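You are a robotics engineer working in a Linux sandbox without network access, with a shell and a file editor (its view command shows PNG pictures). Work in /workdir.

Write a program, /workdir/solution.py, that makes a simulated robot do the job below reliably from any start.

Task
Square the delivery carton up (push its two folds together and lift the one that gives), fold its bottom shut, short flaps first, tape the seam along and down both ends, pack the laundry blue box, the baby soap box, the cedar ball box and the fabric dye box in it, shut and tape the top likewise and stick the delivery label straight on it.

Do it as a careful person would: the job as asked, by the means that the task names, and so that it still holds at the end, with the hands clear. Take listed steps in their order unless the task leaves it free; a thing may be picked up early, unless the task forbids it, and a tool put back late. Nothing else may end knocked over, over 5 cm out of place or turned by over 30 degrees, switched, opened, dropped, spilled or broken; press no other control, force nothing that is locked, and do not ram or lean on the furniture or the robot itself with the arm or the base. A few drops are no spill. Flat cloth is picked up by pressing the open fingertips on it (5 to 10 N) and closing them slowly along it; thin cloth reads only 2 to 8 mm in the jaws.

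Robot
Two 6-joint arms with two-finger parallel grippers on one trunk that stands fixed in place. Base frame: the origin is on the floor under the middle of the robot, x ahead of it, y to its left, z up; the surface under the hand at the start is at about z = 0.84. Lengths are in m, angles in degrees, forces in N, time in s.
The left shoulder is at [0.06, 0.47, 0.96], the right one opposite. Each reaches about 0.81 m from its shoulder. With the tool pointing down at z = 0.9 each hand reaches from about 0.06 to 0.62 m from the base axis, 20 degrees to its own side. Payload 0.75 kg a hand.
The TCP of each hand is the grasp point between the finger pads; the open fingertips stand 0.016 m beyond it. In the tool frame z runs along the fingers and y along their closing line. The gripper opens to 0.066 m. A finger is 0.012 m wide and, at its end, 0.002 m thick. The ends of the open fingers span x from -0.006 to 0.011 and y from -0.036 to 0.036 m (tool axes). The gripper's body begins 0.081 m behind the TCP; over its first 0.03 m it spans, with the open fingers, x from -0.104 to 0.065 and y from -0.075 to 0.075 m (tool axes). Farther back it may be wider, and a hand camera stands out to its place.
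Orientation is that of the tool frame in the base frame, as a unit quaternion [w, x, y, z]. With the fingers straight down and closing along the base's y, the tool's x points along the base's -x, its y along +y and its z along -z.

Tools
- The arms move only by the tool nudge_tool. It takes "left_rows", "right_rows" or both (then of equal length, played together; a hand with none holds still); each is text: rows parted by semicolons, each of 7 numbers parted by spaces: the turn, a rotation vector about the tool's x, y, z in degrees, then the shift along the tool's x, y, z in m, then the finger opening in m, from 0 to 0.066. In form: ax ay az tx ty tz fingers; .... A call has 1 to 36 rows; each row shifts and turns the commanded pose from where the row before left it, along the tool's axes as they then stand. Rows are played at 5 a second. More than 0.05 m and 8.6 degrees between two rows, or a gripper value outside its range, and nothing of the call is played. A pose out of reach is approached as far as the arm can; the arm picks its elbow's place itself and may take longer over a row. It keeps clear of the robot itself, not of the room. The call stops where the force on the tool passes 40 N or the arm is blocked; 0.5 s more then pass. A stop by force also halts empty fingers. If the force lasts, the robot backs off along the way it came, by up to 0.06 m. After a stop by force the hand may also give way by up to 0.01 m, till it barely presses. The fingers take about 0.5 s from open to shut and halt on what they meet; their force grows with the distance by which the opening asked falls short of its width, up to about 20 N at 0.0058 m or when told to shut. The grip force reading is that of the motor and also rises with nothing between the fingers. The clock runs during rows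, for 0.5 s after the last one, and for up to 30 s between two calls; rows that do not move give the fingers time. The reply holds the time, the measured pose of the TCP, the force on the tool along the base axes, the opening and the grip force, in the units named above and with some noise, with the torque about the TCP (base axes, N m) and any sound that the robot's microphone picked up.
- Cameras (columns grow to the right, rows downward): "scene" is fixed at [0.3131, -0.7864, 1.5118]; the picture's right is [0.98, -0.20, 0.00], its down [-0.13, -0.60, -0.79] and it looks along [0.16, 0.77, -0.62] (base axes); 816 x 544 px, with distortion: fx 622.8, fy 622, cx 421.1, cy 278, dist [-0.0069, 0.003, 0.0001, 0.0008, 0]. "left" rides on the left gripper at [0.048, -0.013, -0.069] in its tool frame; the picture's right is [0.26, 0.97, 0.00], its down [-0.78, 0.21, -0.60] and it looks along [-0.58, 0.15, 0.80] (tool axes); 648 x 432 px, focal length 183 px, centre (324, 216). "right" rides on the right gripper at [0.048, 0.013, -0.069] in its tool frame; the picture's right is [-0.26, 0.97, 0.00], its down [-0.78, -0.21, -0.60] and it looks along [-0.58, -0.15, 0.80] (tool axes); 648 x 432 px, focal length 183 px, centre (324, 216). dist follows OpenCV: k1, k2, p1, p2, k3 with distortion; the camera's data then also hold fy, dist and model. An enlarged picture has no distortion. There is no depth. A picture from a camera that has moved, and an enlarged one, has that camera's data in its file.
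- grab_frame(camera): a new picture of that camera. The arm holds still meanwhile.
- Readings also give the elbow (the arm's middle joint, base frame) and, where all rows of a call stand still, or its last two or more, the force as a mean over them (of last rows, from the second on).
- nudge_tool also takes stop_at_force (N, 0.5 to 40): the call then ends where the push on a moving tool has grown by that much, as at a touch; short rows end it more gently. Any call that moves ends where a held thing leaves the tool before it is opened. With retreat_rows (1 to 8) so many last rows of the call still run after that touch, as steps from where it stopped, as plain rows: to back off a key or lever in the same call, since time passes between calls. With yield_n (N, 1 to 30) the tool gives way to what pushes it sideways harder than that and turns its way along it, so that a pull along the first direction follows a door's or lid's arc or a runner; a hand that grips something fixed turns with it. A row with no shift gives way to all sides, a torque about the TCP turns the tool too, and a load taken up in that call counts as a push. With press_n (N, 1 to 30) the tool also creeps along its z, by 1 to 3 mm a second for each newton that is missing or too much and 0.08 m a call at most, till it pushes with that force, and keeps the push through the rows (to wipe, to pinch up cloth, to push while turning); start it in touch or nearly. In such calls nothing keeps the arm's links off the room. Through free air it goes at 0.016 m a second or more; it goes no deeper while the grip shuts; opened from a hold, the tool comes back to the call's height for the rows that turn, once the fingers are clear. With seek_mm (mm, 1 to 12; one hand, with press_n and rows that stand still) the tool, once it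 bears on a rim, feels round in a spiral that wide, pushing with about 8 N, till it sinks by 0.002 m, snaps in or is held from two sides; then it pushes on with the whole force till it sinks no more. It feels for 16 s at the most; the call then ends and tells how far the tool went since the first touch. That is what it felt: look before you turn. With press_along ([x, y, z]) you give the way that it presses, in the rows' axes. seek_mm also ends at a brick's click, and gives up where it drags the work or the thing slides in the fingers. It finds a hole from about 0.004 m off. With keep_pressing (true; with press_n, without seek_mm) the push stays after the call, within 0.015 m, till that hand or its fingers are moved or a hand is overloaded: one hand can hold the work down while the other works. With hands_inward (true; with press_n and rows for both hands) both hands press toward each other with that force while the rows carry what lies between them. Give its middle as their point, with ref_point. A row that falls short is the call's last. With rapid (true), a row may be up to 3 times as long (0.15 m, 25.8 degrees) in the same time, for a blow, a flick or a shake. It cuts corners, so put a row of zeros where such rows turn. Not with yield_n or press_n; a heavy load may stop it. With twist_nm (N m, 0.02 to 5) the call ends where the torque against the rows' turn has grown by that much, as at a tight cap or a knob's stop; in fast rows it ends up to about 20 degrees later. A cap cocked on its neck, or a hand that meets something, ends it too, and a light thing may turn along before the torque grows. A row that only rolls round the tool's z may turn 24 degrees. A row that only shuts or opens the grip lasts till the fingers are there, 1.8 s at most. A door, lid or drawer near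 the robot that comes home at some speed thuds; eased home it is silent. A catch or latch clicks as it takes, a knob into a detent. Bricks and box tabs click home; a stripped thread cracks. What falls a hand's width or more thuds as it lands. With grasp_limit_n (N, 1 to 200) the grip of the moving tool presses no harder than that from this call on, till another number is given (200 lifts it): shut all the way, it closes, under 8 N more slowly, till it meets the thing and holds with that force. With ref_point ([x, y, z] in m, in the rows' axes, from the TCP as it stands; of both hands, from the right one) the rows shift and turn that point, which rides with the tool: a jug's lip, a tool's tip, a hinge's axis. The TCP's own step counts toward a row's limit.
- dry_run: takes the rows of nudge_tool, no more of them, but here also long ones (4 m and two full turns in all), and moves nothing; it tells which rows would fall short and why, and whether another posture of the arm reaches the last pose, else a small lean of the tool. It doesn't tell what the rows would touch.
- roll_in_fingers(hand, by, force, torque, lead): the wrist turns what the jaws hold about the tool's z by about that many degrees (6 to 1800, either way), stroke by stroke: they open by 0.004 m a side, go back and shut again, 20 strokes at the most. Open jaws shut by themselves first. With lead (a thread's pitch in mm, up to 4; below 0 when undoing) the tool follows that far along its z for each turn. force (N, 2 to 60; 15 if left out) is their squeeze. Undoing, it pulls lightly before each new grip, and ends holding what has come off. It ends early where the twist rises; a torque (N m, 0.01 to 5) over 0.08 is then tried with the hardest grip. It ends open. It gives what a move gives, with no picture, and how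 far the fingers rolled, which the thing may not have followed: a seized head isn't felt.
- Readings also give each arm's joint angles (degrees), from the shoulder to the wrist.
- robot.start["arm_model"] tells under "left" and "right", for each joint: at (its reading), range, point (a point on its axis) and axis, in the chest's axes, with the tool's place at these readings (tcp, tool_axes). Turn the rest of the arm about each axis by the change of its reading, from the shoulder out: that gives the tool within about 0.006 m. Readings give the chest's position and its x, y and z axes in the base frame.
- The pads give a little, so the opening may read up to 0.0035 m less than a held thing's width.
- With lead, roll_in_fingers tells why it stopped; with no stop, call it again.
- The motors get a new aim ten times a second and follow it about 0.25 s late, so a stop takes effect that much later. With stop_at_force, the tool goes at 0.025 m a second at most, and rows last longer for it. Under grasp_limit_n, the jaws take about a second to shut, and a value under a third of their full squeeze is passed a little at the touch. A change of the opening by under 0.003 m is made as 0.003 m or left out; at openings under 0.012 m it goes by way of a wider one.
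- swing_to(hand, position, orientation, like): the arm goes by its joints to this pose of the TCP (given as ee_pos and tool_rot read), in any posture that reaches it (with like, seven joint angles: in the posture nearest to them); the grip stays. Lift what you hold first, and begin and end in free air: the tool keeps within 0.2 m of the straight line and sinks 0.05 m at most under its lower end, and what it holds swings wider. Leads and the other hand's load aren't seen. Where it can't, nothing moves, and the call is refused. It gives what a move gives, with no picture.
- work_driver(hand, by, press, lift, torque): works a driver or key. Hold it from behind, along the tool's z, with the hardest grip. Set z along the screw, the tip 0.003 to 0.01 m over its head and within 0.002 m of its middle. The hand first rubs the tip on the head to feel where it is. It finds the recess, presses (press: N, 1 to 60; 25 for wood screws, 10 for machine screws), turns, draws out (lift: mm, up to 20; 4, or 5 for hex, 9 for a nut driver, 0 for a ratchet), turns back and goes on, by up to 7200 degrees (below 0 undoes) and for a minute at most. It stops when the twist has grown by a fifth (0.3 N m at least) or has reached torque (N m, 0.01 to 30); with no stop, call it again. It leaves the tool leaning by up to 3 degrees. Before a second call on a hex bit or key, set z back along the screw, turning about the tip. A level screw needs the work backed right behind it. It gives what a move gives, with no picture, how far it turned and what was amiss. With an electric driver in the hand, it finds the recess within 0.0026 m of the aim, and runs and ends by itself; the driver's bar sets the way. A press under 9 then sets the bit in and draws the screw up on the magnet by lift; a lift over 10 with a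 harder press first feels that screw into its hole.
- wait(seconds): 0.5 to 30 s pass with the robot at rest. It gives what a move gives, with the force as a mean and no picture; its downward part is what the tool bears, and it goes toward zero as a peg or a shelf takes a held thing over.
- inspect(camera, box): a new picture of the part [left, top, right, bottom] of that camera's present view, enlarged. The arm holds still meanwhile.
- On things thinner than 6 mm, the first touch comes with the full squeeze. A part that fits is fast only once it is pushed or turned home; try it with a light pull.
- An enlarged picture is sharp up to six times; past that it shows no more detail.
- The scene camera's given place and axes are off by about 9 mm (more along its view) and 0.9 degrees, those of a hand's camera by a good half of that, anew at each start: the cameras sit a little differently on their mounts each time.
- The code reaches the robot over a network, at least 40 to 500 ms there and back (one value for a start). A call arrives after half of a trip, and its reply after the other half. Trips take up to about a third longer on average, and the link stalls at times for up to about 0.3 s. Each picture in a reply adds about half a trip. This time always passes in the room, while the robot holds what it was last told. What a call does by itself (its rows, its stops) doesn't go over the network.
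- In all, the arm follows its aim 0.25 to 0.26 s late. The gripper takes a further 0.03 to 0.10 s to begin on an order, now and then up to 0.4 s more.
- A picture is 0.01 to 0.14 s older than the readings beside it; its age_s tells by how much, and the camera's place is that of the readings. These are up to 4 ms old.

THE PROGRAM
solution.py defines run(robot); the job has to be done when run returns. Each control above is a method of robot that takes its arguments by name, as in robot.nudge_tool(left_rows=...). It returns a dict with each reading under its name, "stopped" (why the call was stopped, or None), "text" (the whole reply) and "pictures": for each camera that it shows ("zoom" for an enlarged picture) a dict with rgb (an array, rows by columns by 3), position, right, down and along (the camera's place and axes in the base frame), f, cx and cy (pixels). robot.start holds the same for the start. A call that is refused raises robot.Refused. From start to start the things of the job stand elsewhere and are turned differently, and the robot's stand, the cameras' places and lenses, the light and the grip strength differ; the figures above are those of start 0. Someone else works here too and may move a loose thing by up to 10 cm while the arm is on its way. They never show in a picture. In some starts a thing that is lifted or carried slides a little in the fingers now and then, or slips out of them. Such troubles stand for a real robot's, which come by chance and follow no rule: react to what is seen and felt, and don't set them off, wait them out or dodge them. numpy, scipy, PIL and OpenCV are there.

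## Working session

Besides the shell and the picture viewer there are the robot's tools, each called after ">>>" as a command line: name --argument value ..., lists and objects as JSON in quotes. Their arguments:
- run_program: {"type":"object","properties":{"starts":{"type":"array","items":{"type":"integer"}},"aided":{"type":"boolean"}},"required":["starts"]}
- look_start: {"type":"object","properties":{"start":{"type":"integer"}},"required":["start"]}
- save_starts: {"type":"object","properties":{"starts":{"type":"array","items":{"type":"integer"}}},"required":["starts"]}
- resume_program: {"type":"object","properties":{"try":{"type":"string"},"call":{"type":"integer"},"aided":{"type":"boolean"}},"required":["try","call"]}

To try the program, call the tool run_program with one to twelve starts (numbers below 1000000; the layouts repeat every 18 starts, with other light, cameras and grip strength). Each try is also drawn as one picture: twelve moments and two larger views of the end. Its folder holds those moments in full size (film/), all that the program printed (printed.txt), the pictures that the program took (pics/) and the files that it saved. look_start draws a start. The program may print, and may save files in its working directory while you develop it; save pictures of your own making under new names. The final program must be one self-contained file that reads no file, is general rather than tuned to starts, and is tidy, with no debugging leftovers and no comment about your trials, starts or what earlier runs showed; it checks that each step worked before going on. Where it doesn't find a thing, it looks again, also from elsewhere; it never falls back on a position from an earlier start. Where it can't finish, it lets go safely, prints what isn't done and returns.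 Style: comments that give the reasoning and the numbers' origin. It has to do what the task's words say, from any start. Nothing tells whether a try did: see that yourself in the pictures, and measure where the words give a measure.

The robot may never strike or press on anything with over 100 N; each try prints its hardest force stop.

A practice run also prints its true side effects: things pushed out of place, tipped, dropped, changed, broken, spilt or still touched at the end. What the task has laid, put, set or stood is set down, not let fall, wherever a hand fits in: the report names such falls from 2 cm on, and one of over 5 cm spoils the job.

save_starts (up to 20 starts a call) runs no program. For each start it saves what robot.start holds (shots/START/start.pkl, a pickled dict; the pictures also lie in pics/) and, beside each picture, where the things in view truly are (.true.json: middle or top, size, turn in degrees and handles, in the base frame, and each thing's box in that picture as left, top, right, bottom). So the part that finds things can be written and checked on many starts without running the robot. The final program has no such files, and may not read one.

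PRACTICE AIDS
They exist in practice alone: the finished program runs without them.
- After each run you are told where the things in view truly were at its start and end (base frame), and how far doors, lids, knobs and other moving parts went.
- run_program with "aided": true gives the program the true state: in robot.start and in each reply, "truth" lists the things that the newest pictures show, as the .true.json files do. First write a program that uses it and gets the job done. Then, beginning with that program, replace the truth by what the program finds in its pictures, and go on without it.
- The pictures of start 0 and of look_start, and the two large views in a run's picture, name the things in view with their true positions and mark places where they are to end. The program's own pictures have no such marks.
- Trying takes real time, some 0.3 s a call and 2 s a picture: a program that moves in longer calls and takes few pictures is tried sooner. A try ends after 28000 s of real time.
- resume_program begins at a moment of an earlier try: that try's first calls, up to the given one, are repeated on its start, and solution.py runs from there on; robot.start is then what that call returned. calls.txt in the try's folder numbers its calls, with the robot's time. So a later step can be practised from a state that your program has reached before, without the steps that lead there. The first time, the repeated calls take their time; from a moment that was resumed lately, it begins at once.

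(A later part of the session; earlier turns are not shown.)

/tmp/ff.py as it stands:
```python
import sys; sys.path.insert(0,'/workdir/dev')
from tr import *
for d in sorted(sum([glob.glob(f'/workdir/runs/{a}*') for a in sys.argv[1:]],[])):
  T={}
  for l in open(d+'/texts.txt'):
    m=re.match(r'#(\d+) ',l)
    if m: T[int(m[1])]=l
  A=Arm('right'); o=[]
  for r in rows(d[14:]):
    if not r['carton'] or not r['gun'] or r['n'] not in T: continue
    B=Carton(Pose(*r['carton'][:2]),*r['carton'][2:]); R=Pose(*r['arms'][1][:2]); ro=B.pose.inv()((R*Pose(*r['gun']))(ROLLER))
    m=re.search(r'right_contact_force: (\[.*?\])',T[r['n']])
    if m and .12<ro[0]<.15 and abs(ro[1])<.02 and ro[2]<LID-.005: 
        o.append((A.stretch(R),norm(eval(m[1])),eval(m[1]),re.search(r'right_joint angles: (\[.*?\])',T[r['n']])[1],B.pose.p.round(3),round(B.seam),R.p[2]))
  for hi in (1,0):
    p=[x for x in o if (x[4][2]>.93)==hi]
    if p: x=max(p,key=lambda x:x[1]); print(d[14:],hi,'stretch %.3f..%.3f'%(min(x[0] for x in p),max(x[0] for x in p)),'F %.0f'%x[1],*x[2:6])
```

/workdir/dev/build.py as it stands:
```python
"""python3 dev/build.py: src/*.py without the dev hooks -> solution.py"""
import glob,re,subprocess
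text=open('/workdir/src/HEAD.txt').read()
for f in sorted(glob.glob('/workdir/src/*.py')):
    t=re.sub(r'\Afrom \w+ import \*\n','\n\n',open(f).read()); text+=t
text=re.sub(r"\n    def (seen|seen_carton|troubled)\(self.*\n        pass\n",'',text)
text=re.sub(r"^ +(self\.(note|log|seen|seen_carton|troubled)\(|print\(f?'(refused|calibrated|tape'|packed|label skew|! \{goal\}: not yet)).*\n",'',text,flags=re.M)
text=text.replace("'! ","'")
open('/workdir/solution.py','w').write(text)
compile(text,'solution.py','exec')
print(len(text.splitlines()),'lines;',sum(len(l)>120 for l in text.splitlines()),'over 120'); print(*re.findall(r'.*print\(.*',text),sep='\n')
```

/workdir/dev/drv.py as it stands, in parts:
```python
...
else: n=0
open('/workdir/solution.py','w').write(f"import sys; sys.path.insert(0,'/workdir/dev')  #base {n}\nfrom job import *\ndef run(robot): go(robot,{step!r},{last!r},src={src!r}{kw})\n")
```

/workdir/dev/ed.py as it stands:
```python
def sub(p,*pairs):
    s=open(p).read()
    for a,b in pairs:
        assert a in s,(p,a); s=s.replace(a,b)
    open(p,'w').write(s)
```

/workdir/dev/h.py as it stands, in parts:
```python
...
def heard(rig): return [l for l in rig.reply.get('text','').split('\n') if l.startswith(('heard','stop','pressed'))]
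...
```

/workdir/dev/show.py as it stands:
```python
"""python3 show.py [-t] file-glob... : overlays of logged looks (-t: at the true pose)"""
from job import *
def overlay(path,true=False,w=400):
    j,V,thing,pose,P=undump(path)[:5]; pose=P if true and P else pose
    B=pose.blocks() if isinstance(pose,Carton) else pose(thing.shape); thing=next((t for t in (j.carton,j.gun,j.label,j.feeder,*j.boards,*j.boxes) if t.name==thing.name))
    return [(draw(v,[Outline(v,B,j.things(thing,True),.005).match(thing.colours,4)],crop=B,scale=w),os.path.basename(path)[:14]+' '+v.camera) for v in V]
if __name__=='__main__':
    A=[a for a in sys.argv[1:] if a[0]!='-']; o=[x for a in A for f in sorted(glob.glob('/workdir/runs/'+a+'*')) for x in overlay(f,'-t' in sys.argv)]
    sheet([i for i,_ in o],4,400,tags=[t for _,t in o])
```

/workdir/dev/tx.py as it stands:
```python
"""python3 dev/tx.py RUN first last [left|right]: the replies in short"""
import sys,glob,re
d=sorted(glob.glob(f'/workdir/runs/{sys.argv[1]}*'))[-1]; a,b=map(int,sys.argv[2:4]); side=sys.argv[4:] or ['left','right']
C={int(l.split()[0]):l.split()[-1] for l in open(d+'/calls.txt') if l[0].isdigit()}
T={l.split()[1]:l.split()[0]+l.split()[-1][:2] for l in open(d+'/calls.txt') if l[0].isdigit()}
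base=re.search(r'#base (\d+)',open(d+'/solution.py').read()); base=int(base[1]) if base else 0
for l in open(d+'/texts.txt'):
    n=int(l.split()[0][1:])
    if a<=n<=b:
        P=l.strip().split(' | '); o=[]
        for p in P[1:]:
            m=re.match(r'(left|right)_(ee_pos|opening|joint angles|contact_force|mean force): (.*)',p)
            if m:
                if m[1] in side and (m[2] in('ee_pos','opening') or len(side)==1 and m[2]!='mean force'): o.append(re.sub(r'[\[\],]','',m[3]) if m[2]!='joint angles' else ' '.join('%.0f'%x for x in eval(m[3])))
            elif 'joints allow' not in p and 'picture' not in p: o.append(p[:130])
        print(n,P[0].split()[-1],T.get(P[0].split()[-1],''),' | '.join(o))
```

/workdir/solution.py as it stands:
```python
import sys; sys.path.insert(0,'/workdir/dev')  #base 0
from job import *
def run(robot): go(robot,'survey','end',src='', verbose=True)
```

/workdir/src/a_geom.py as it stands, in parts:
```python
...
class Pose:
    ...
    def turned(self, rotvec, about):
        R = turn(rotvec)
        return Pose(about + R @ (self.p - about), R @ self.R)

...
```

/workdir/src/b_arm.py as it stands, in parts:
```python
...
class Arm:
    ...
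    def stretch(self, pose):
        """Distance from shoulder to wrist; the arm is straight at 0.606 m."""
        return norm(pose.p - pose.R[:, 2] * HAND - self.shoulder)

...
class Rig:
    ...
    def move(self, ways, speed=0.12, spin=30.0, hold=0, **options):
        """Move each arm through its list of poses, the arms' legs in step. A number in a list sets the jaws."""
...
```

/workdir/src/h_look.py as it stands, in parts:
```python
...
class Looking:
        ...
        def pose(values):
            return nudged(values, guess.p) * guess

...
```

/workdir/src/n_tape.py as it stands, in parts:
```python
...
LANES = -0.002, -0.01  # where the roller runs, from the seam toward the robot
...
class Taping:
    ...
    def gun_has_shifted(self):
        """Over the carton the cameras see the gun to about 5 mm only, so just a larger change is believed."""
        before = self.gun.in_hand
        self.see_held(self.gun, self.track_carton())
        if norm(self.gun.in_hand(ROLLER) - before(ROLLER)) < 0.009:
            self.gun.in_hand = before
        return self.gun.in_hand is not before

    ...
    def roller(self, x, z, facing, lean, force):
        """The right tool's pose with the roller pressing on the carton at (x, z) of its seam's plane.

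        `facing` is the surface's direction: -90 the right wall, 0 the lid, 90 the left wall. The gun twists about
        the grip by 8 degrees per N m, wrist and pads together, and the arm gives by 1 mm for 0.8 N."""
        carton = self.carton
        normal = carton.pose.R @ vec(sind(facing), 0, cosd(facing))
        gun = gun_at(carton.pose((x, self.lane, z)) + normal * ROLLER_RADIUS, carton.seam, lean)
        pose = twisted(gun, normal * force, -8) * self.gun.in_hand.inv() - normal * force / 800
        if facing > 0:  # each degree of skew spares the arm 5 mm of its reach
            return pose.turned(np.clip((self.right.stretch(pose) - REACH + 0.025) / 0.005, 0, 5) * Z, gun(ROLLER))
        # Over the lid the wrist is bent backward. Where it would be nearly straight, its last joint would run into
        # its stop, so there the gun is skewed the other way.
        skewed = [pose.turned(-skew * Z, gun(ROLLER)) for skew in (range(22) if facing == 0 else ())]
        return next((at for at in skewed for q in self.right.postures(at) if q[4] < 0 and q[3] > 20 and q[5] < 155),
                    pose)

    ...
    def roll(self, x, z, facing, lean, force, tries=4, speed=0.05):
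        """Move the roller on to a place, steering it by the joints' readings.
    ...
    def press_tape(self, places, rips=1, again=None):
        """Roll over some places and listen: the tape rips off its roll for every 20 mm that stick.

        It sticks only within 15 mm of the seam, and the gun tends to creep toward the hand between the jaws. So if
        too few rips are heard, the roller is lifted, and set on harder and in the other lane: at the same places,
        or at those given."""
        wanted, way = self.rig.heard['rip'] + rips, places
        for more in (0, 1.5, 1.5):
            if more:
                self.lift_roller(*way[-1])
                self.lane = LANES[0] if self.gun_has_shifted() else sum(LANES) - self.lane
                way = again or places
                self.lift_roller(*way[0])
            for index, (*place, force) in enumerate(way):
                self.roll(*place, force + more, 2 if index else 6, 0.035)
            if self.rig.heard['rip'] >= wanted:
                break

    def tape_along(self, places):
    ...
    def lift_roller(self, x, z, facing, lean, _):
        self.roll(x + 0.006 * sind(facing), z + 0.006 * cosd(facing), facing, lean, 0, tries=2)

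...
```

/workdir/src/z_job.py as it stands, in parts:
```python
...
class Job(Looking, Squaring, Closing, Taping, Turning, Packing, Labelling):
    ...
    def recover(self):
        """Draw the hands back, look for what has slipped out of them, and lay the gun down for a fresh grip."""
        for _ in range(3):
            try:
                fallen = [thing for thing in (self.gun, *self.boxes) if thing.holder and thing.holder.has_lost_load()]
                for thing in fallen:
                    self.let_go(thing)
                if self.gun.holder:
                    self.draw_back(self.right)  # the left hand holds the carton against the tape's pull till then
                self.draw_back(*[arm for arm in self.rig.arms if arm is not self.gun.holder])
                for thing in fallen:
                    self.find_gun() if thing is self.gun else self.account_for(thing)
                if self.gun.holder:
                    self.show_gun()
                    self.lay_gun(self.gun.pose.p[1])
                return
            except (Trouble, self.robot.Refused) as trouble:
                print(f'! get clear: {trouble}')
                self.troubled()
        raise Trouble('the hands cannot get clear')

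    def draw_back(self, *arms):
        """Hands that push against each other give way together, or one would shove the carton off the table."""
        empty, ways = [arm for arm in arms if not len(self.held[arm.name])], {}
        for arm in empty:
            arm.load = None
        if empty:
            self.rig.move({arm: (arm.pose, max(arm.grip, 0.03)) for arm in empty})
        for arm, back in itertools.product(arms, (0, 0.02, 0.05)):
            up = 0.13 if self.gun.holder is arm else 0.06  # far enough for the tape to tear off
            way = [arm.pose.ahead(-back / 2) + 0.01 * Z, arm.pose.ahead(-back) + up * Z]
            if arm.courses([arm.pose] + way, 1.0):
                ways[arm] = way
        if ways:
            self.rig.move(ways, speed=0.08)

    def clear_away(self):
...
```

```bash
cd /workdir; cat > /tmp/e1.py <<'E'
import sys; sys.path.insert(0,'/workdir/dev')
from ed import sub
sub('/workdir/src/n_tape.py',
("""            return pose.turned(np.clip((self.right.stretch(pose) - REACH + 0.025) / 0.005, 0, 5) * Z, gun(ROLLER))""",
"""            return pose.turned(np.clip((self.right.stretch(pose) - REACH + 0.025) / 0.005, 0, 9) * Z, gun(ROLLER))"""),
("""        wanted, way = self.rig.heard['rip'] + rips, places
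        for more in (0, 1.5, 1.5):
            if more:
                self.lift_roller(*way[-1])
                self.lane = LANES[0] if self.gun_has_shifted() else sum(LANES) - self.lane
                way = again or places
                self.lift_roller(*way[0])
            for index, (*place, force) in enumerate(way):
                self.roll(*place, force + more, 2 if index else 6, 0.035)
            if self.rig.heard['rip'] >= wanted:
                break
""","""        wanted, way, more = self.rig.heard['rip'] + rips, places, 0
        for tries_left in (2, 1, 0):
            try:
                for index, (*place, force) in enumerate(way):
                    self.roll(*place, force + more, *((2, 0.035) if index else (6, 0.025)))
                if self.rig.heard['rip'] >= wanted or not tries_left:
                    return
                more = 1.5
            except Stopped:  # far out, the push and the joints' friction together may read as 40 N
                if not tries_left:
                    raise
                more = -1
            self.lift_roller(*way[-1])
            self.lane = LANES[0] if self.gun_has_shifted() else sum(LANES) - self.lane
            way = again or places
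            self.lift_roller(*way[0])
"""))
sub('/workdir/src/z_job.py',
("""        for _ in range(3):
            try:
                fallen""","""        for _ in range(5):
            try:
                fallen"""),
("""            self.rig.move(ways, speed=0.08)
""","""            self.rig.move(ways, speed=0.04 if self.gun.holder else 0.08)
"""))
E
python3 /tmp/e1.py; python3 dev/drv.py tape turn 125_start130 verbose=True; cat runs/125_start110/log.txt | sed -n '/== tape2/,/== home/p' | cut -c1-200
```

```text
resume try=125_start130 call=185
== tape2 call 709 t=1083 made 704
[728] see carton 0.92 [398 -123 892] s 129 sh 87 [54 90 52 90] err [0.5 -0.4 -0.4] -0.0 -0.1 [1 1 -1 1]
[730] see gun 0.84 err [3.2 0.4 -0.1] yaw 0.7
[732] see gun 0.58 err [3.1 0.9 -0.2] yaw 0.7
[741] see gun held 0.27 roller err [-21 10 -38] piv 15.6 true 25.1 [-63 15 -6]
! tape the top: the gun has slid in the jaws
 at call 741 check_gun:122 < take_gun:104 < tape:260 < <lambda>:54 < attempt:82
[749] see gun held 0.33 roller err [-23 12 -40] piv 15.5 true 25.9 [-63 14 -5]
! get clear: a move was stopped: stopped in row 2 (right hand): the force on the tool passed its limit at 40 N (the readings are from after the stop); the commanded pose is now the measured one
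 at call 755 move:307 < set_down:314 < lay_gun:133 < recover:110
[763] see carton 0.91 [398 -123 892] s 129 sh 87 [54 90 51 90] err [0.4 -0.4 -0.3] -0.0 -0.1 [1 1 -2 1]
! tape the top: not yet
[781] see carton 0.92 [398 -123 892] s 129 sh 87 [54 90 51 90] err [0.6 -0.1 -0.4] 0.0 -0.1 [1 1 -1 1]
[783] see gun 0.83 err [2.8 -0. -0.1] yaw 0.3
[785] see gun 0.57 err [2.6 0.4 -0.2] yaw 0.1
[794] see gun held 0.56 roller err [-2 -2 1] piv 0.1 true 0.3 [-71 18 -53]
[798] see carton 0.80 [397 -124 892] s 129 sh 87 [51 90 50 90] err [-0.3 -0.6 -0.3] 0.1 -0.1 [-2 1 -3 1]
refused right [45. -2. 61. 1. 122. 46.] [-9. 14. 97. 108. 52. 112.] it found no way there; nothing moved
[806] see carton 0.90 [398 -125 892] s 129 sh 87 [91 90 90 90] err [-0.1 -1.4 -0.3] -0.2 -0.1 [1 0 0 0]
[806] see gun held 0.51 roller err [-6 -5 -3] piv 0.1 true 0.5 [-69 20 -52]
[811] see carton 0.85 [400 -125 893] s 129 sh 87 [91 90 78 90] err [1.5 -1. 0.5] -0.1 -0.2 [0 0 -12 0]
[817] see carton 0.81 [399 -125 894] s 129 sh 87 [94 90 93 90] err [1.3 -1.1 1.7] -0.4 -0.1 [4 0 3 0]
[838] see carton 0.97 [396 -123 893] s 129 sh 87 [90 90 90 90] err [0.1 -1.3 0.5] -0.2 -0.2 [0 0 0 0]
[856] see carton 0.98 [396 -123 892] s 129 sh 87 [90 90 90 90] err [-0. -1.3 0. ] -0.1 -0.1 [0 0 0 0]
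refused right [96. 32. 78. 79. -59. 26.] [35. -18. 130. 62. 33. 26.] it found no way there; nothing moved
refused right [72. 12. 99. 72. -22. 26.] [35. -18. 130. 62. 33. 26.] it found no way there; nothing moved
[888] see carton 0.89 [397 -122 892] s 129 sh 87 [90 90 87 90] err [0.4 -0.7 -0.1] -0.0 -0.2 [0 0 -3 0]
tape [9. 9.] [19. 21.] [27. 28.]
== home call 893 t=1386 made 885
```

>>> resume_program --try "125_start130" --call 185 --aided true

```text
start 130: the program ran to its end; ended at 580 s after 199 calls; force stops 0; side effects: none; picture: runs/126_start130/film.png
truly, at the start (base frame, m): laundry blue box middle [0.535, 0.15, 0.869], turned -90.0 degrees; delivery carton inside top [0.5, -0.165, 0.918], turned -90.0 degrees; baby soap box middle [0.535, 0.04, 0.868], turned -90.0 degrees; cedar ball box middle [0.45, 0.15, 0.87], turned -90.0 degrees; fabric dye box middle [0.45, 0.04, 0.867], turned -90.0 degrees; delivery label middle [0.66, 0.095, 0.926], turned -90.0 degrees; delivery carton left bottom flap middle [0.46, -0.13, 0.848], turned to 0.0 degrees (shut 90.0, open 0.0); delivery carton front bottom flap middle [0.456, -0.165, 0.842], turned to 0.0 degrees (shut 90.0, open 0.0); goods board middle [0.58, 0.095, 0.845], turned -90.0 degrees; delivery carton back bottom flap middle [0.456, -0.315, 0.851], turned to 0.0 degrees (shut 90.0, open 0.0); delivery carton left wall middle [0.545, -0.13, 0.848], turned to 2.0 degrees (shut 90.0, open 0.0); delivery carton right bottom flap middle [0.46, -0.35, 0.844], turned to -0.0 degrees (shut 90.0, open 0.0); label feeder middle [0.686, 0.095, 0.888], turned -90.0 degrees; delivery carton back wall middle [0.545, -0.315, 0.851], turned to 178.0 degrees (shut 90.0, open 0.0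); delivery carton left top flap middle [0.63, -0.13, 0.848], turned to 0.0 degrees (shut 90.0, open 0.0); delivery carton right wall middle [0.545, -0.35, 0.844], turned to 2.0 degrees (shut 90.0, open 0.0)
truly, at the end (base frame, m): delivery carton middle [0.382, -0.223, 0.892], turned 131.0 degrees; laundry blue box middle [0.535, 0.15, 0.869], turned -90.0 degrees; baby soap box middle [0.535, 0.04, 0.868], turned -90.0 degrees; cedar ball box middle [0.45, 0.15, 0.87], turned -90.0 degrees; fabric dye box middle [0.45, 0.04, 0.867], turned -90.0 degrees; delivery label middle [0.66, 0.095, 0.926], turned -90.0 degrees; delivery carton right top flap middle [0.364, -0.087, 0.977], turned to 1.5 degrees (shut 90.0, open 0.0); delivery carton front top flap middle [0.382, -0.223, 0.981], turned to 0.3 degrees (shut 90.0, open 0.0); delivery carton right wall middle [0.364, -0.086, 0.893], turned to 87.5 degrees (shut 90.0, open 0.0); delivery carton back top flap middle [0.493, -0.118, 0.982], turned to 0.0 degrees (shut 90.0, open 0.0); delivery carton left top flap middle [0.51, -0.254, 0.977], turned to 1.5 degrees (shut 90.0, open 0.0); delivery carton right bottom flap middle [0.39, -0.114, 0.846], turned to 89.9 degrees (shut 90.0, open 0.0); delivery carton back wall middle [0.493, -0.118, 0.893], turned to 92.5 degrees (shut 90.0, open 0.0); delivery carton front bottom flap middle [0.411, -0.198, 0.842], turned to 90.3 degrees (shut 90.0, open 0.0); delivery carton left wall middle [0.511, -0.255, 0.893], turned to 87.5 degrees (shut 90.0, open 0.0); delivery carton back bottom flap middle [0.465, -0.143, 0.842], turned to 89.9 degrees (shut 90.0, open 0.0)
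truly, parts that move: delivery carton left bottom flap turns from 90 (shut) to 0 (open) degrees: 0 at the start, 0 to 147 on the way, 89.9 at the end; delivery carton front bottom flap turns from 90 (shut) to 0 (open) degrees: 0 at the start, -0.1 to 90.4 on the way, 90.3 at the end; delivery carton back bottom flap turns from 90 (shut) to 0 (open) degrees: 0 at the start, 0 to 90.4 on the way, 89.9 at the end; delivery carton left wall turns from 90 (shut) to 0 (open) degrees: 2 at the start, 2 to 133.2 on the way, 87.5 at the end; delivery carton right bottom flap turns from 90 (shut) to 0 (open) degrees: -0 at the start, -0 to 151.9 on the way, 89.9 at the end; delivery carton back wall turns from 90 (shut) to 0 (open) degrees: 178 at the start, 46.8 to 178 on the way, 92.5 at the end; delivery carton left top flap turns from 90 (shut) to 0 (open) degrees: 0 at the start, 0 to 1.5 on the way, 1.5 at the end; delivery carton right wall turns from 90 (shut) to 0 (open) degrees: 2 at the start, 2 to 133.2 on the way, 87.5 at the end
```

```bash
cd /workdir/dev; python3 tx.py 125_start110 730 758 | cut -c1-260; ls ../runs/125_start110/looks | grep -E '^7[45]'; python3 show.py -t 125_start110/looks/741_gun 2>&1 | tail -2; cat ../src/c_things.py | sed -n 1,124p
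```

```text
730 taken  
731 1290.6 726sw 0.3052 0.0264 1.1146 | 0.0659 | 0.2961 -0.5994 0.941 | 0.0659
732 taken  
733 1293.4 728nu 0.3053 0.0264 1.1143 | 0.0659 | 0.2941 -0.5995 0.8447 | 0.05
734 1295.1 729nu 0.3054 0.0264 1.1142 | 0.0659 | 0.2934 -0.5994 0.8152 | 0.05
735 1297.8 730nu 0.3055 0.0263 1.1141 | 0.0659 | 0.2931 -0.5993 0.8141 | 0.0111
736 1300.8 731nu 0.3055 0.0262 1.1139 | 0.0659 | 0.2943 -0.5981 0.9322 | 0.0292
737 1303.4 732sw 0.3056 0.0262 1.1137 | 0.0659 | 0.27 -0.2487 1.0988 | 0.0292
738 1305.5 733sw 0.3174 -0.0581 1.195 | 0.0659 | 0.2698 -0.2479 1.0997 | 0.0292
739 taken  
740 taken  
741 taken  
742 1311.0 737nu 0.3183 -0.0583 1.1929 | 0.0659 | 0.2706 -0.2473 1.227 | 0.0292
743 1312.3 738nu 0.3182 -0.0575 1.1918 | 0.0659 | 0.2707 -0.2474 1.2274 | 0.0292
744 1314.4 739nu 0.3155 -0.0102 1.2665 | 0.0659 | 0.2708 -0.2473 1.2277 | 0.0292
745 1316.2 740sw 0.3154 -0.0095 1.268 | 0.0659 | 0.2708 -0.2467 1.0977 | 0.0292
746 1317.5 741sw 0.3186 -0.0573 1.1921 | 0.0659 | 0.2704 -0.2471 1.0966 | 0.0292
747 taken  
748 taken  
749 taken  
750 1323.7 745sw 0.3185 -0.0582 1.1885 | 0.0659 | 0.2961 -0.598 0.9052 | 0.0292
751 1325.6 746nu 0.3187 -0.0579 1.1878 | 0.0659 | 0.2938 -0.6006 0.8404 | 0.0137
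752 1326.7 747nu 0.3187 -0.058 1.1875 | 0.0659 | 0.2937 -0.6005 0.8387 | 0.0137
753 1327.7 748nu 0.3187 -0.0583 1.1872 | 0.0659 | 0.2944 -0.5989 0.8388 | 0.0137
754 1329.6 749nu 0.3187 -0.0584 1.1867 | 0.0659 | 0.2961 -0.6002 0.8174 | 0.0133
755 1330.7 750nu 0.3187 -0.0583 1.1865 | 0.0659 | 0.2944 -0.5985 0.814 | 0.0381 | stops so far: 1, the hardest at 40 N | stopped in row 2 (right hand): the force on the tool passed its limit at 40 N (the readings are from after the stop); the commande
756 1331.8 751nu 0.3185 -0.0584 1.1868 | 0.0659 | 0.2943 -0.5988 0.814 | 0.0503 | stops so far: 1, the hardest at 40 N
757 1334.3 752nu 0.3143 -0.0073 1.2675 | 0.0659 | 0.2955 -0.5978 0.9237 | 0.0503 | stops so far: 1, the hardest at 40 N
758 1336.3 753sw 0.3121 0.0369 1.1137 | 0.0659 | 0.2959 -0.5982 0.9244 | 0.0503 | stops so far: 1, the hardest at 40 N
741_tape_gun_held.pkl
749_tape_gun_held.pkl
                              ~~~^^^^^^^^^^^^^^^^^^^^^^^^^^^^^^^^^^^^^^^^^^^^^^^^^^
ValueError: max() iterable argument is empty
from b_arm import *
# ---------------------------------------------------------------- the things

TABLE = 0.84
CARD = 0.0035
LONG, WIDE, FLAP = 0.22, 0.15, 0.076  # the carton inside, and the length of its flaps
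HINGE = (0.0505, 0.0467)  # the long and the short flaps' creases, from the middle of the walls
END, LID = LONG / 2 + CARD, HINGE[0] + CARD / 2  # half the shut carton's length and height outside
BOTTOM, TOP = 0, 1
FAR, RIGHT, NEAR, LEFT = range(4)  # the walls, as the carton stands before the robot


class Carton:
    """Four walls and eight flaps. Its axes: x along the seam, z from bottom to top, from the middle of the walls.

    Walls count round from the one that starts on the table. `shear` is 2 degrees flat and 90 square;
    a flap is at 0 in line with its wall and at 90 shut."""

    name, colours, holder = 'carton', ['card', 'tape'], None

    def __init__(self, pose, shear=2.0, flaps=None):
        self.pose, self.shear = pose, shear
        self.flaps = np.zeros((2, 4)) if flaps is None else np.array(flaps, float)

    def walls(self):
        """Per wall: the middle of its card, its direction, its outward normal and its length."""
        side = vec(-cosd(self.shear), sind(self.shear), 0) * WIDE
        corners = [LONG / 2 * X - side / 2, -LONG / 2 * X - side / 2, -LONG / 2 * X + side / 2, LONG / 2 * X + side / 2]
        for a, b in zip(corners, corners[1:] + corners[:1]):
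            along = unit(b - a)
            out = vec(-along[1], along[0], 0)
            yield (a + b) / 2 + out * CARD / 2, along, out, norm(b - a)

    def blocks(self):
        """Per wall three blocks: the wall, its bottom flap and its top flap."""
        parts = []
        for i, (middle, along, out, length) in enumerate(self.walls()):
            parts.append(block(middle, (length, CARD, 2 * HINGE[i % 2]), np.column_stack([along, out, Z])))
            for end, up in ((BOTTOM, -Z), (TOP, Z)):
                c, s = cosd(self.flaps[end, i]), sind(self.flaps[end, i])
                parts.append(block(middle + up * HINGE[i % 2] + (up * c - out * s) * FLAP / 2,
                                   (length - 2 * CARD, CARD, FLAP),
                                   np.column_stack([along, out * c + up * s, up * c - out * s])))
        return self.pose(np.array(parts))

    def flap(self, wall, angle):
        """The axes of an upper flap at that angle: along its crease, out to its edge, out of its outer face."""
        middle, along, out, _ = list(self.walls())[wall]
        c, s = cosd(angle), sind(angle)
        R = np.column_stack([along, Z * c - out * s, out * c + Z * s])
        return self.pose * Pose(middle + Z * HINGE[wall % 2], R)

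    def copy(self):
        return Carton(self.pose, self.shear, self.flaps)

    def come_to_rest(self):
        """Stand level on the table again, after a hand has tipped it."""
        self.pose = Pose(self.pose.p, rot_z(self.seam))
        self.pose += Z * (TABLE - self.blocks()[..., 2].min())

    def touch(self, wall, angle, along, radius, R, opening, face=1):
        """The tool's pose with the fingers just touching an upper flap, on its outer (1) or inner (-1) face."""
        flap = self.flap(wall, angle)
        pose = tip(flap((along, radius, 0)), R)
        points = (flap.inv() * pose)(finger_points(opening, 5))
        over = (np.abs(points[:, 0]) < (LONG, WIDE)[wall % 2] / 2 - CARD) & (np.abs(points[:, 1] - FLAP / 2) < FLAP / 2)
        return pose + flap.R[:, 2] * face * (CARD / 2 - (points[over, 2] * face).min())

    @property
    def lies(self):
        return abs(self.pose.R[2, 2]) < 0.5

    @property
    def seam(self):
        return heading(self.pose.R[:, 0])


LYING = np.column_stack([Y, Z, X])  # the lying carton's axes in those of its place


def lying(place, shear):
    """The carton lying on its long wall. `place` is the middle of that wall's underside; its x points to the top."""
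    return Carton(place * Pose((0, -cosd(shear) * WIDE / 2, CARD + sind(shear) * WIDE / 2), LYING), shear)


def place_of(carton):
    return carton.pose * lying(Pose(), carton.shear).pose.inv()


# The tape gun's axes: x from the handle to the nose, y toward the roll, from the middle of its outline.
ROLLER, ROLLER_RADIUS = vec(0.141, -0.0495, 0), 0.0125
ROLL, ROLL_RADIUS = vec(0.035, 0.0085, 0), 0.054
HANDLE = vec(-0.072, -0.0165, 0)  # where it is held
GUN_BLOCKS = np.array([span((-0.153, -0.02), (-0.028, -0.005), (-0.015, 0.015)),
                       span((-0.019, 0.089), (-0.046, 0.063), (-0.03, 0.03)),
                       span((0.089, 0.154), (-0.062, -0.01), (-0.03, 0.03))])
# What shows red or orange of it: the handle, and the roll as a prism of 20 sides.
GUN_SHAPE = np.array([span((-0.153, -0.029), (-0.0275, -0.0055), (-0.015, 0.015))]
                     + [block(ROLL, (1.99 * ROLL_RADIUS, 0.315 * ROLL_RADIUS, 0.048), rot_z(angle))
                        for angle in range(0, 180, 18)])
BOARD = 0.011  # the boards' thickness
LABEL = vec(0.114, 0.076, 0.0004)
FEEDER = vec(0.118, 0.12, 0.075)
GOODS = (('laundry blue box', 'blue', (0.07, 0.042, 0.036)), ('baby soap box', 'pink', (0.08, 0.046, 0.034)),
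         ('cedar ball box', 'green', (0.074, 0.044, 0.038)), ('fabric dye box', 'purple', (0.066, 0.04, 0.032)))


class Thing:
    """A rigid thing: a cuboid of that size with x along its length, unless its parts are given."""

    def __init__(self, name, colours, size, parts=None, shape=None, handle=0 * X):
        self.name, self.colours, self.size, self.handle = name, colours, vec(*size), handle
        self.parts = block((0, 0, 0), size)[None] if parts is None else parts
        self.shape = self.parts if shape is None else shape  # the parts that have its colours
        self.pose = self.holder = self.in_hand = self.pinch = None

    def blocks(self):
        return (self.holder.pose * self.in_hand if self.holder else self.pose)(self.parts)


def board_named(name, width):
    """A board that things lie on. Its pose is that of its top, which alone is grey."""
    return Thing(name, ['grey'], (0.34, width, BOARD), block(-BOARD / 2 * Z, (0.34, width, BOARD))[None],
                 block((0, 0, 0), (0.34, width, 0.0004))[None])
```

```bash
cd /workdir/dev; cut -c1-170 ../runs/126_start130/log.txt | tail -32; python3 /tmp/ff.py 126; python3 tr.py 126 100 150 | cut -c1-140 | awk '$0 ~ /ro 1[0-9][0-9]/'; python3 show.py -t 125_start110/looks/741_tape_gun_held 2>&1 | tail -2
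```

```text
== tape call 1 t=0 made 0
[3] see gun 0.84 err [3.1 1.2 0. ] yaw 0.2
[5] see gun 0.78 err [3.5 1.4 0. ] yaw 0.4
[18] see gun 0.81 err [2.4 0.4 -0. ] yaw 0.9
[20] see gun 0.59 err [1.8 1.3 -0.1] yaw 0.7
[34] see gun held 0.79 roller err [-3 0 2] piv 0.2 true 0.1 [-70 17 -54]
[38] see carton 0.71 [438 -165 966] s 118 sh 93 [53 90 52 89] err [-0.7 0.3 -0.4] 0.1 -0.0 [0 0 -1 -4]
refused right [39. -8. 67. 0. 121. 39.] [-17. 5. 94. 99. 45. 126.] it found no way there; nothing moved
[46] see carton 0.80 [436 -163 967] s 117 sh 90 [85 90 85 90] err [2.7 -0.4 -1.1] -0.3 -2.5 [-6 0 -6 -3]
[46] see gun held 0.42 roller err [-6 -1 -2] piv 1.5 true 0.4 [-67 19 -50]
[55] see carton 0.81 [431 -162 971] s 115 sh 90 [90 90 91 89] err [1.1 -2.5 1.6] -2.0 -2.3 [0 0 1 -3]
[65] see carton 0.63 [432 -158 971] s 115 sh 91 [88 90 90 90] err [2.4 2.2 3.6] -1.3 -2.0 [-2 -1 0 -2]
[73] see carton 0.69 [433 -157 969] s 116 sh 90 [82 90 91 91] err [3.2 2.7 1.4] 0.1 -2.3 [-8 -1 1 -1]
[73] see gun held 0.55 roller err [-5 -3 2] piv 1.3 true -0.3 [-68 17 -51]
[96] see carton 0.75 [436 -161 966] s 115 sh 91 [91 90 90 92] err [0.9 2. -0.1] -0.8 -1.5 [0 -1 0 -1]
[114] see carton 0.75 [435 -160 965] s 115 sh 91 [91 90 89 91] err [1. 1.5 -1.5] -0.7 -1.5 [0 0 -1 -2]
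[114] see gun held 0.63 roller err [-7 0 2] piv 0.9 true 0.3 [-69 18 -51]
[126] see carton 0.74 [431 -157 966] s 115 sh 91 [91 90 88 90] err [0.9 1.6 -2.9] -0.6 -1.4 [0 0 -3 -2]
refused right [71. 23. 68. 9. -29. -8.] [7. -2. 92. 18. 33. 49.] it found no way there; nothing moved
[161] see carton 0.82 [442 -164 966] s 118 sh 93 [89 90 89 90] err [0.9 -0.2 -0.3] 0.0 0.2 [-1 0 -1 -2]
tape [11. 13.] [20. 23.] [19. 20.]
== turn call 166 t=183 made 163
[174] see carton 0.69 [441 -163 967] s 118 sh 92 [85 90 87 93] err [0.4 1.2 0.3] -0.1 -0.4 [-6 0 -3 1]
[197] see carton 0.65 [439 -171 892] s 132 sh 89 [2 4 -3 2] err [0.9 0.1 -0.3] 1.0 1.8 [2 3 -3 0]
== finished call 200 made 197
126_start130 1 stretch 0.533..0.539 F 20 [-2.7, -20.1, -2.3] [81.6, 44.6, 0.0, 68.6, 70.5, -52.0, 33.9] [ 0.431 -0.157  0.966] 115
127 dC -6 -2 1 / 0.8 -2.6 0.5 sh92 90 90 90 92 | L 96 -61 8 | ro 131 2 9 ax -4 1 defl 4 3 -7
128 dC -6 -2 1 / 0.8 -2.7 0.4 sh92 90 90 90 92 | L 96 -61 8 | ro 141 0 1 ax -8 1 defl 3 2 -9
129 dC -6 -2 1 / 0.8 -2.7 0.4 sh92 90 90 90 92 | L 96 -61 8 | ro 141 -2 -32 ax -9 1 defl 1 1 -12
130 dC -6 -2 1 / 0.8 -2.7 0.4 sh92 90 90 90 92 | L 96 -61 8 | ro 142 -2 -27 ax -9 1 defl 1 0 -11
131 dC -6 -2 1 / 0.8 -2.7 0.4 sh92 90 90 90 92 | L 96 -61 8 | ro 130 0 -20 ax -6 1 defl 3 1 -13
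132 dC -7 -3 0 / 1.3 -3.2 0.6 sh92 90 90 90 92 | L 98 -60 9 | ro 128 0 -22 ax -7 1 defl 2 1 -12
133 dC -8 -4 0 / 1.3 -3.2 1.1 sh92 90 90 90 92 | L 98 -61 9 | ro 128 -1 -22 ax -7 1 defl 5 2 -10 rip
134 dC -9 -4 0 / 1.3 -3.2 1.4 sh92 90 90 90 92 | L 99 -61 9 | ro 128 0 -24 ax -6 1 defl 6 3 -11
135 dC -9 -4 0 / 1.2 -3.2 1.6 sh92 90 90 90 92 | L 99 -61 9 | ro 128 -1 -23 ax -6 1 defl 7 3 -18
136 dC -9 -4 0 / 1.2 -3.2 1.6 sh92 90 90 90 92 | L 99 -62 9 | ro 129 -3 -14 ax -7 1 defl 7 1 -12
137 dC -10 -5 0 / 1.3 -3.2 2.0 sh92 90 90 90 92 | L 99 -62 9 | ro 128 -2 -31 ax -6 0 defl 7 1 -9 rip
138 dC -10 -5 0 / 1.3 -3.2 2.2 sh92 90 90 90 92 | L 99 -62 9 | ro 128 -3 -34 ax -6 0 defl 8 2 -9
139 dC -11 -6 0 / 1.1 -3.2 3.0 sh92 90 90 90 92 | L 99 -62 9 | ro 128 -2 -52 ax -4 1 defl 7 3 -8 rip
140 dC -10 -5 0 / 1.0 -2.8 3.1 sh92 90 90 90 92 | L 98 -63 9 | ro 135 -5 -63 ax -5 1 defl 1 3 -8
141 dC -10 -5 0 / 1.0 -2.8 3.1 sh92 90 90 90 92 | L 98 -63 9 | ro 144 -8 -60 ax -6 0 defl 2 2 -10
142 dC -10 -5 0 / 1.0 -2.8 3.1 sh92 90 90 90 92 | L 98 -63 9 | ro 172 63 69 ax -5 1 defl 4 -2 -9 snap
143 dC -11 -6 0 / 1.0 -3.3 3.0 sh92 90 90 90 92 | L 154 -76 41 | ro 174 65 67 ax -4 1 defl 4 -1 -8
```

View /tmp/m.png

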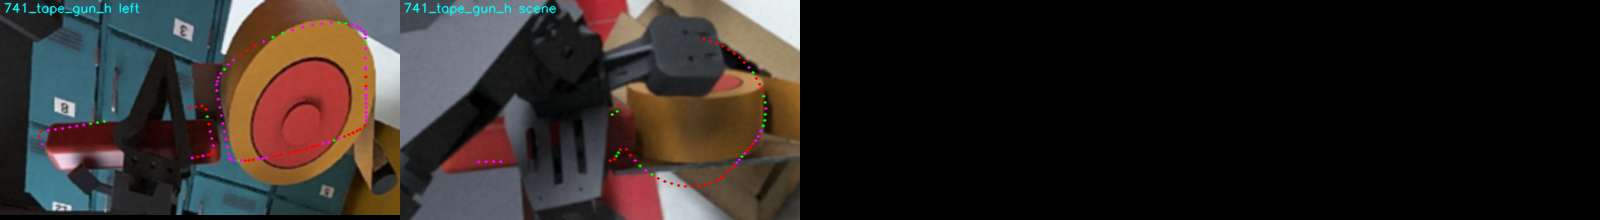

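```bash
cd /workdir; cat src/p_pack.py; grep -h -A1 -E "see (fabric|laundry|baby|cedar)" runs/125_start103/log.txt | sed -n '9,60p' | cut -c1-150
```

```text
from o_turn import *
# ---------------------------------------------------------------- packing

SPREAD = -39  # where the long flaps rest after spreading
LEAN = 22  # the right hand holds a box leaning this far along it, so that its camera block fits in the carton
BOX_GRIP = 10  # N; both hands squeeze a box at once, and together no harder than one can
FLOOR = 2 * CARD - LID


def right_grip(box):
    """The right tool in a box's axes: deep and near the middle, so that it keeps the box if that slides a little."""
    return tip(vec(0.009, 0, box.size[2] / 2 - 0.021), aim(180, 90 - LEAN))


class Packing:
    def spread_long_flaps(self):
        """The hand is as wide as the carton, so both long flaps are bent outward first, at once for balance.

        A finger's edge lies across each flap's rim and presses toward the crease, so that friction holds it there."""
        carton, rig, left, right = self.carton, self.rig, self.left, self.right

        def at(arm, angle, share, dip):
            if arm is left:
                flap, R, edge = carton.flap(FAR, angle), aim(carton.seam - 207, dip), vec(0.0155, -0.035, -0.008)
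            else:
                flap, R, edge = carton.flap(NEAR, angle), aim(carton.seam - 90, 58), vec(0.0155, 0, -0.008)
            pose = Pose(flap((-0.082 * arm.side, FLAP, -CARD / 2)) - R @ edge, R)
            force = flap.R @ vec(0, -np.interp(-angle, (20, 65), (5, 1)), 0.76 * crease_force(-angle))
            return arm.pressing(pose, force * share)

        dip = next((dip for dip in range(50, 32, -3) if left.stretch(at(left, -45, 1, dip)) < REACH), 32)
        inward = {arm: carton.pose.R[:, 1] * arm.side for arm in rig.arms}
        for arm in (right, left):
            self.travel(arm, at(arm, 0, 0, dip) + 0.025 * Z + 0.004 * inward[arm], OPEN)
        self.carton_stays()
        rig.settle(*rig.arms)
        rig.move({arm: at(arm, 0, 0, dip) + 0.003 * Z for arm in rig.arms}, speed=0.04)
        rig.move({arm: [at(arm, angle, 1, dip) for angle in sweep(0, -58)] for arm in rig.arms}, speed=0.05)
        self.dwell()
        rig.move({arm: [at(arm, angle, 0, dip) + 0.004 * Z for angle in sweep(-58, -30)]
                  + [at(arm, -30, 0, dip) + 0.03 * Z] for arm in rig.arms}, speed=0.08)
        carton.flaps[TOP, [FAR, NEAR]] = SPREAD

    def is_spread(self):
        return self.carton.flaps[TOP, [FAR, NEAR]].max() < SPREAD + 11

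    def box_grip(self, box):
        """How the left hand takes the box: by its rear half, with the camera block trailing."""
        left = self.left
        others = self.blocks(without=box)
        options = []
        for flip, dip, skew, bank in itertools.product((0, 180), (50, 45, 55), (0, 8, -8, 16, -16), (0, 8, -8)):
            frame = box.pose * Pose(R=rot_z(flip))
            pose = tip(frame((-0.014, 0, box.size[2] / 2 - 0.021)), frame.R @ rot_x(bank) @ aim(skew, dip, 180))
            way = [pose + 0.07 * Z, pose + 0.035 * Z, pose]
            for course in left.courses(way):
                gap = min(gap_to(left, q, others) for q in course)
                options.append((1000 * min(gap, 0.01) - abs(skew) / 6 - abs(bank) / 3 - abs(dip - 50) / 6
                                - 500 * max(0, max(map(left.stretch, way)) - REACH), frame, pose, course[0]))
        if not options:
            raise Trouble(f'the {box.name} is out of reach')
        _, box.pose, pose, like = max(options, key=lambda option: option[0])
        return pose, like

    def pick_box(self, box):
        rig, left = self.rig, self.left
        for _ in range(4):
            pose, like = self.box_grip(box)
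            self.travel(left, pose + 0.07 * Z, OPEN, like)
            grip = box.pose.inv() * pose
            if self.stays(box, left):
                pose = box.pose * grip
                rig.move({left: pose + 0.03 * Z}, speed=0.1)
                rig.settle(left)
                if self.stays(box, left, 0.006):
                    break
                rig.move({left: pose + 0.07 * Z})
            self.find_box(box)
        else:
            raise Trouble(f'the {box.name} does not stay where it was seen')
        rig.move({left: pose}, speed=0.05)
        self.grip_box(left, box)
        rig.move({left: pose + 0.07 * Z}, speed=0.08)

    def grip_box(self, arm, box):
        self.rig.move({arm: 0.0}, hold=5, grasp_limit_n=BOX_GRIP)
        if abs(arm.opening - box.size[1]) > 0.008:
            self.rig.move({arm: OPEN})
            raise Trouble(f'the {box.name} is not between the jaws')
        if box.holder:
            self.let_go(box)
        self.carry(arm, box, 0.06)

    def find_box(self, box):
        """Look for a box that has been moved, or has fallen and may have rolled onto another side."""
        views, near = [], box.pose.p
        for swerve in (0, 35, -35):
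            views = views[-1:] + [self.watch(self.left, vec(*near[:2], TABLE), 0.3, swerve, 60)]
            views.insert(0, self.shot('scene'))
            near = spot(views, box.colours, box.pose.p[:2] - 0.2, box.pose.p[:2] + 0.2, TABLE + 0.03, 0.04)
            tries = [Thing(box.name, box.colours, size) for size in (box.size, box.size[[0, 2, 1]])]
            before, box.pose = box.pose, None
            scores = [self.search(it, views, Pose(vec(*near[:2], self.support(near) + it.size[2] / 2)), 0.024,
                                  range(0, 180, 15)) for it in tries]
            box.pose = before
            if max(scores):
                vars(box).update(vars(tries[int(scores[1] > scores[0] + 0.05)]))
                return
        raise Trouble(f'the {box.name} was not found')

    def handing_place(self, box):
        """Where both hands reach the box: as near the open carton's middle as can be, in case it falls."""
        carton, blocks = self.carton, self.blocks()

        def reaches(arm, way):
            return max(map(arm.stretch, way)) < REACH and any(gap_to(arm, course[0], blocks) > 0.025
                                                              for course in arm.courses(way))

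        for along, across, pitch, toward in itertools.product(
                np.arange(0.03, 0.2, 0.015), (0.015, 0.04), (-10, 0, 12, 25, 40), (-85, -78, -95, -65)):
            height = HINGE[1] + FLAP + 0.05 + box.size[0] / 2 * sind(abs(pitch))
            place = Pose(carton.pose((along, across, height)), rot_z(toward) @ rot_y(pitch))
            take = place * right_grip(box)
            if reaches(self.left, [place * box.in_hand.inv()]) and reaches(self.right, [take, take.ahead(-0.06)]):
                return place
        self.put_box_back(box)

    def put_box_back(self, box):
        self.set_down(box, box.pose, OPEN)
        raise Trouble(f'the {box.name} did not sit well in the left hand')

    def hand_over(self, box):
        """Only the right arm reaches down into the carton, so it takes the box from the left hand."""
        rig, left, right = self.rig, self.left, self.right
        for _ in range(3):
            place, before = self.handing_place(box), box.in_hand
            self.travel(left, place * before.inv())
            rig.settle(left)
            self.travel(right, (place * right_grip(box)).ahead(-0.06), OPEN, like=vec(60, 0, 90, 0, 90, 10))
            if self.see_held(box, self.shots('left', 'right')) and norm(turn_of(before.R.T @ box.in_hand.R)) < 12:
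                break
            self.see_held(box, [self.watch(right, place.p, 0.25, 20, 20), *self.shots('left', 'scene')])
        else:
            self.put_box_back(box)
        take = left.pose * box.in_hand * right_grip(box)
        rig.move({right: take.ahead(-0.035)}, speed=0.06)
        rig.settle(right)
        rig.move({right: take}, speed=0.04)
        self.grip_box(right, box)
        rig.move({left: [OPEN, left.goal - box.pose.R[:, 0] * 0.05, left.goal - box.pose.R[:, 0] * 0.13 + 0.03 * Z]})

    def stow(self, box, end, side):
        """Set the box down in a quarter of the carton. The hand leans toward the middle both ways."""
        carton, rig, right = self.carton, self.rig, self.right

        def at(x, y, height):
            """However the box has swung in the jaws, the hand keeps its lean; the lowest corner is at that height."""
            R = rot_x(18 * side) @ rot_z(90 + 90 * end) @ right_grip(box).R
            corners = box.in_hand(box.parts[0]) @ R.T
            foot = vec(*corners.mean(0)[:2], corners[:, 2].min())
            return carton.pose * Pose(vec(x * end, y * side, FLOOR + height) - foot, R)

        self.travel(right, at(0.04, 0.02, 0.1), like=vec(40, 0, 90, 0, 90, -13 + 90 * end))
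        self.carton_stays()
        self.see_held(box, self.shots('right', 'left'))
        way = [at(0.04, 0.02, 0.1), at(0.046, 0.027, 0.05)]
        rig.move({right: way[1]}, speed=0.08)
        rig.settle(right)
        # If the arm is held back, the box stands on one that has fallen in; there is room for that under the lid.
        for y, height in ((0.031, 0.025), (0.034, 0.006)):
            rig.move({right: at(0.046, y, height)}, speed=0.04)
            if right.pose.p[2] > right.goal.p[2] + 0.007:
                rig.move({right: right.pose - 0.002 * Z}, speed=0.04)
                break
        self.let_go(box)
        rig.move({right: float(box.size[1] + 0.008)}, hold=2)
        rig.move({right: way[::-1]}, speed=0.08)

    def pack(self, box, end, side):
        if not box.holder:
            self.pick_box(box)
        if box.holder is self.left:
            self.hand_over(box)
        self.stow(box, end, side)
        self.account_for(box)

    def account_for(self, box):
        """After a box has left the hands: it is in the carton, and needs no place any more, or else on the table."""
        for arm in self.rig.arms:
            self.rig.move({arm: OPEN}, grasp_limit_n=200)
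        if self.is_packed(box):
            box.pose = None
        else:
            self.find_box(box)

    def is_packed(self, box):
        """Whether a fifth of a box's top, by its colour, shows within the carton from above."""
        carton = self.carton
        points = carton.pose([(x, y, FLOOR + 0.03) for x in np.arange(-0.1, 0.101, 0.005)
                              for y in np.arange(-0.065, 0.066, 0.005)])
        for swerve in (None, 0, 40):
            view = self.shot('right') if swerve is None else self.watch(self.right, carton.pose.p, 0.26, swerve, 78)
            shown = view.shows(points, box.colours, carton.blocks())
            print('packed', box.name, (shown > 0.5).sum() * 0.005 ** 2 / (box.size[0] * box.size[1]))
            if (shown > 0.5).sum() * 0.005 ** 2 > box.size[0] * box.size[1] / 5:
                return True
        return False
[385] see laundry held 0.92 err [-1.3 -0.2 -1.1] yaw 0.2 tilt 10
[394] see carton 0.94 [346 -108 892] s 132 sh 87 [-33 2 -38 0] err [0.9 -0.7 -0.6] 0.1 -0.4 [1 0 2 -1]
[396] see laundry held 0.76 err [-2.2 1.9 -1.1] yaw -0.2 tilt 18
packed laundry blue box 0.6547619047619047
--
[435] see baby 1.00 err [0.4 -1.1 -0.2] yaw 0.0
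[438] see baby 1.00 err [0.3 -0.8 -0.3] yaw 0.1
[449] see baby held 0.95 err [-0.6 -0.5 -1. ] yaw -0.1 tilt 11
[457] see carton 0.92 [346 -108 892] s 132 sh 87 [-33 3 -38 3] err [0.3 0.3 -0.1] -0.0 -0.5 [1 1 2 2]
[459] see baby held 0.37 err [-1. 0.9 -0.8] yaw 0.4 tilt 17
packed baby soap box 0.8220108695652174
--
[496] see cedar 1.00 err [0.6 -1.5 -0.3] yaw 0.2
[501] see cedar 0.88 err [0.9 -1.5 -0.4] yaw -0.0
[512] see cedar held 0.94 err [-0.9 0.1 -1.5] yaw -0.2 tilt 10
[523] see carton 0.92 [347 -109 892] s 132 sh 87 [-33 1 -39 -1] err [0.8 -0.2 -0.7] 0.1 -0.6 [1 -1 1 -2]
[525] see cedar held 0.67 err [0.1 -2.8 -1.6] yaw -1.6 tilt 18
packed cedar ball box 0.7217444717444719
--
[560] see fabric 1.00 err [0.6 -1.7 -0.3] yaw 0.4
[562] see fabric 0.02 err [-73.5 -12.3 -0.3] yaw -5.1
[566] see fabric 0.96 err [0.4 -1.1 -0.1] yaw -0.2
[566] see fabric 0.86 err [-3.6 -0.5 4. ] yaw -0.1
[568] see fabric 1.00 err [0.6 -1.3 -0.3] yaw -0.2
[570] see fabric 0.98 err [0.8 -1.1 -0.5] yaw -0.4
[581] see fabric held 0.94 err [-1.1 -0.3 -1.3] yaw -0.3 tilt 11
[589] see carton 0.91 [347 -109 892] s 132 sh 87 [-33 1 -39 2] err [1.1 -0.4 -0.2] -0.0 -0.5 [1 0 1 2]
[591] see fabric held 0.93 err [-1.3 0.5 -1.4] yaw -0.0 tilt 18
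packed fabric dye box 0.6628787878787878
```

```bash
cd /workdir; python3 dev/build.py; python3 dev/lint.py; wc -l solution.py; head -30 solution.py; python3 -c "import ast;ast.parse(open('solution.py').read())"; grep -n "print(" solution.py
```

```text
2544 lines; 0 over 120
            print('Even after three strips, the tape does not show everywhere.')
            print(f'{goal}: {trouble}')
                print(f'get clear: {trouble}')
        print(f'Stopped, because {trouble}. Not done: {", ".join(step[0] for step in steps)}.')
        print(f'Not all is cleared away, because {trouble}.')
2544 solution.py
"""Squares a flat carton up, shuts and tapes its bottom, packs four boxes in it, shuts and tapes its top, and labels it.

The arms are soft, and neither their readings nor the cameras' places can be trusted as given. So the program first
calibrates both on the flat carton. From then on it keeps a model of every thing, fitted to the outlines in its
pictures, and plans each move on that. Pushes are set by how far the command lies beyond what is touched, since the
force readings are mostly friction. After each step it looks whether that has worked, and if not, does it again.

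Lengths are in m, angles in degrees and forces in N. The sizes of the things were measured in pictures.
"""
import itertools
import math
import re

import cv2
import numpy as np
from scipy.ndimage import gaussian_filter1d
from scipy.optimize import least_squares

# ---------------------------------------------------------------- geometry

X, Y, Z = np.eye(3)
EYE = np.eye(3)


class Trouble(Exception):
    """A step could not be done or did not hold."""


class Stopped(Trouble):
    """The robot ended a move early."""
1941:            print('Even after three strips, the tape does not show everywhere.')
2472:            print(f'{goal}: {trouble}')
2500:                print(f'get clear: {trouble}')
2540:        print(f'Stopped, because {trouble}. Not done: {", ".join(step[0] for step in steps)}.')
2544:        print(f'Not all is cleared away, because {trouble}.')
```

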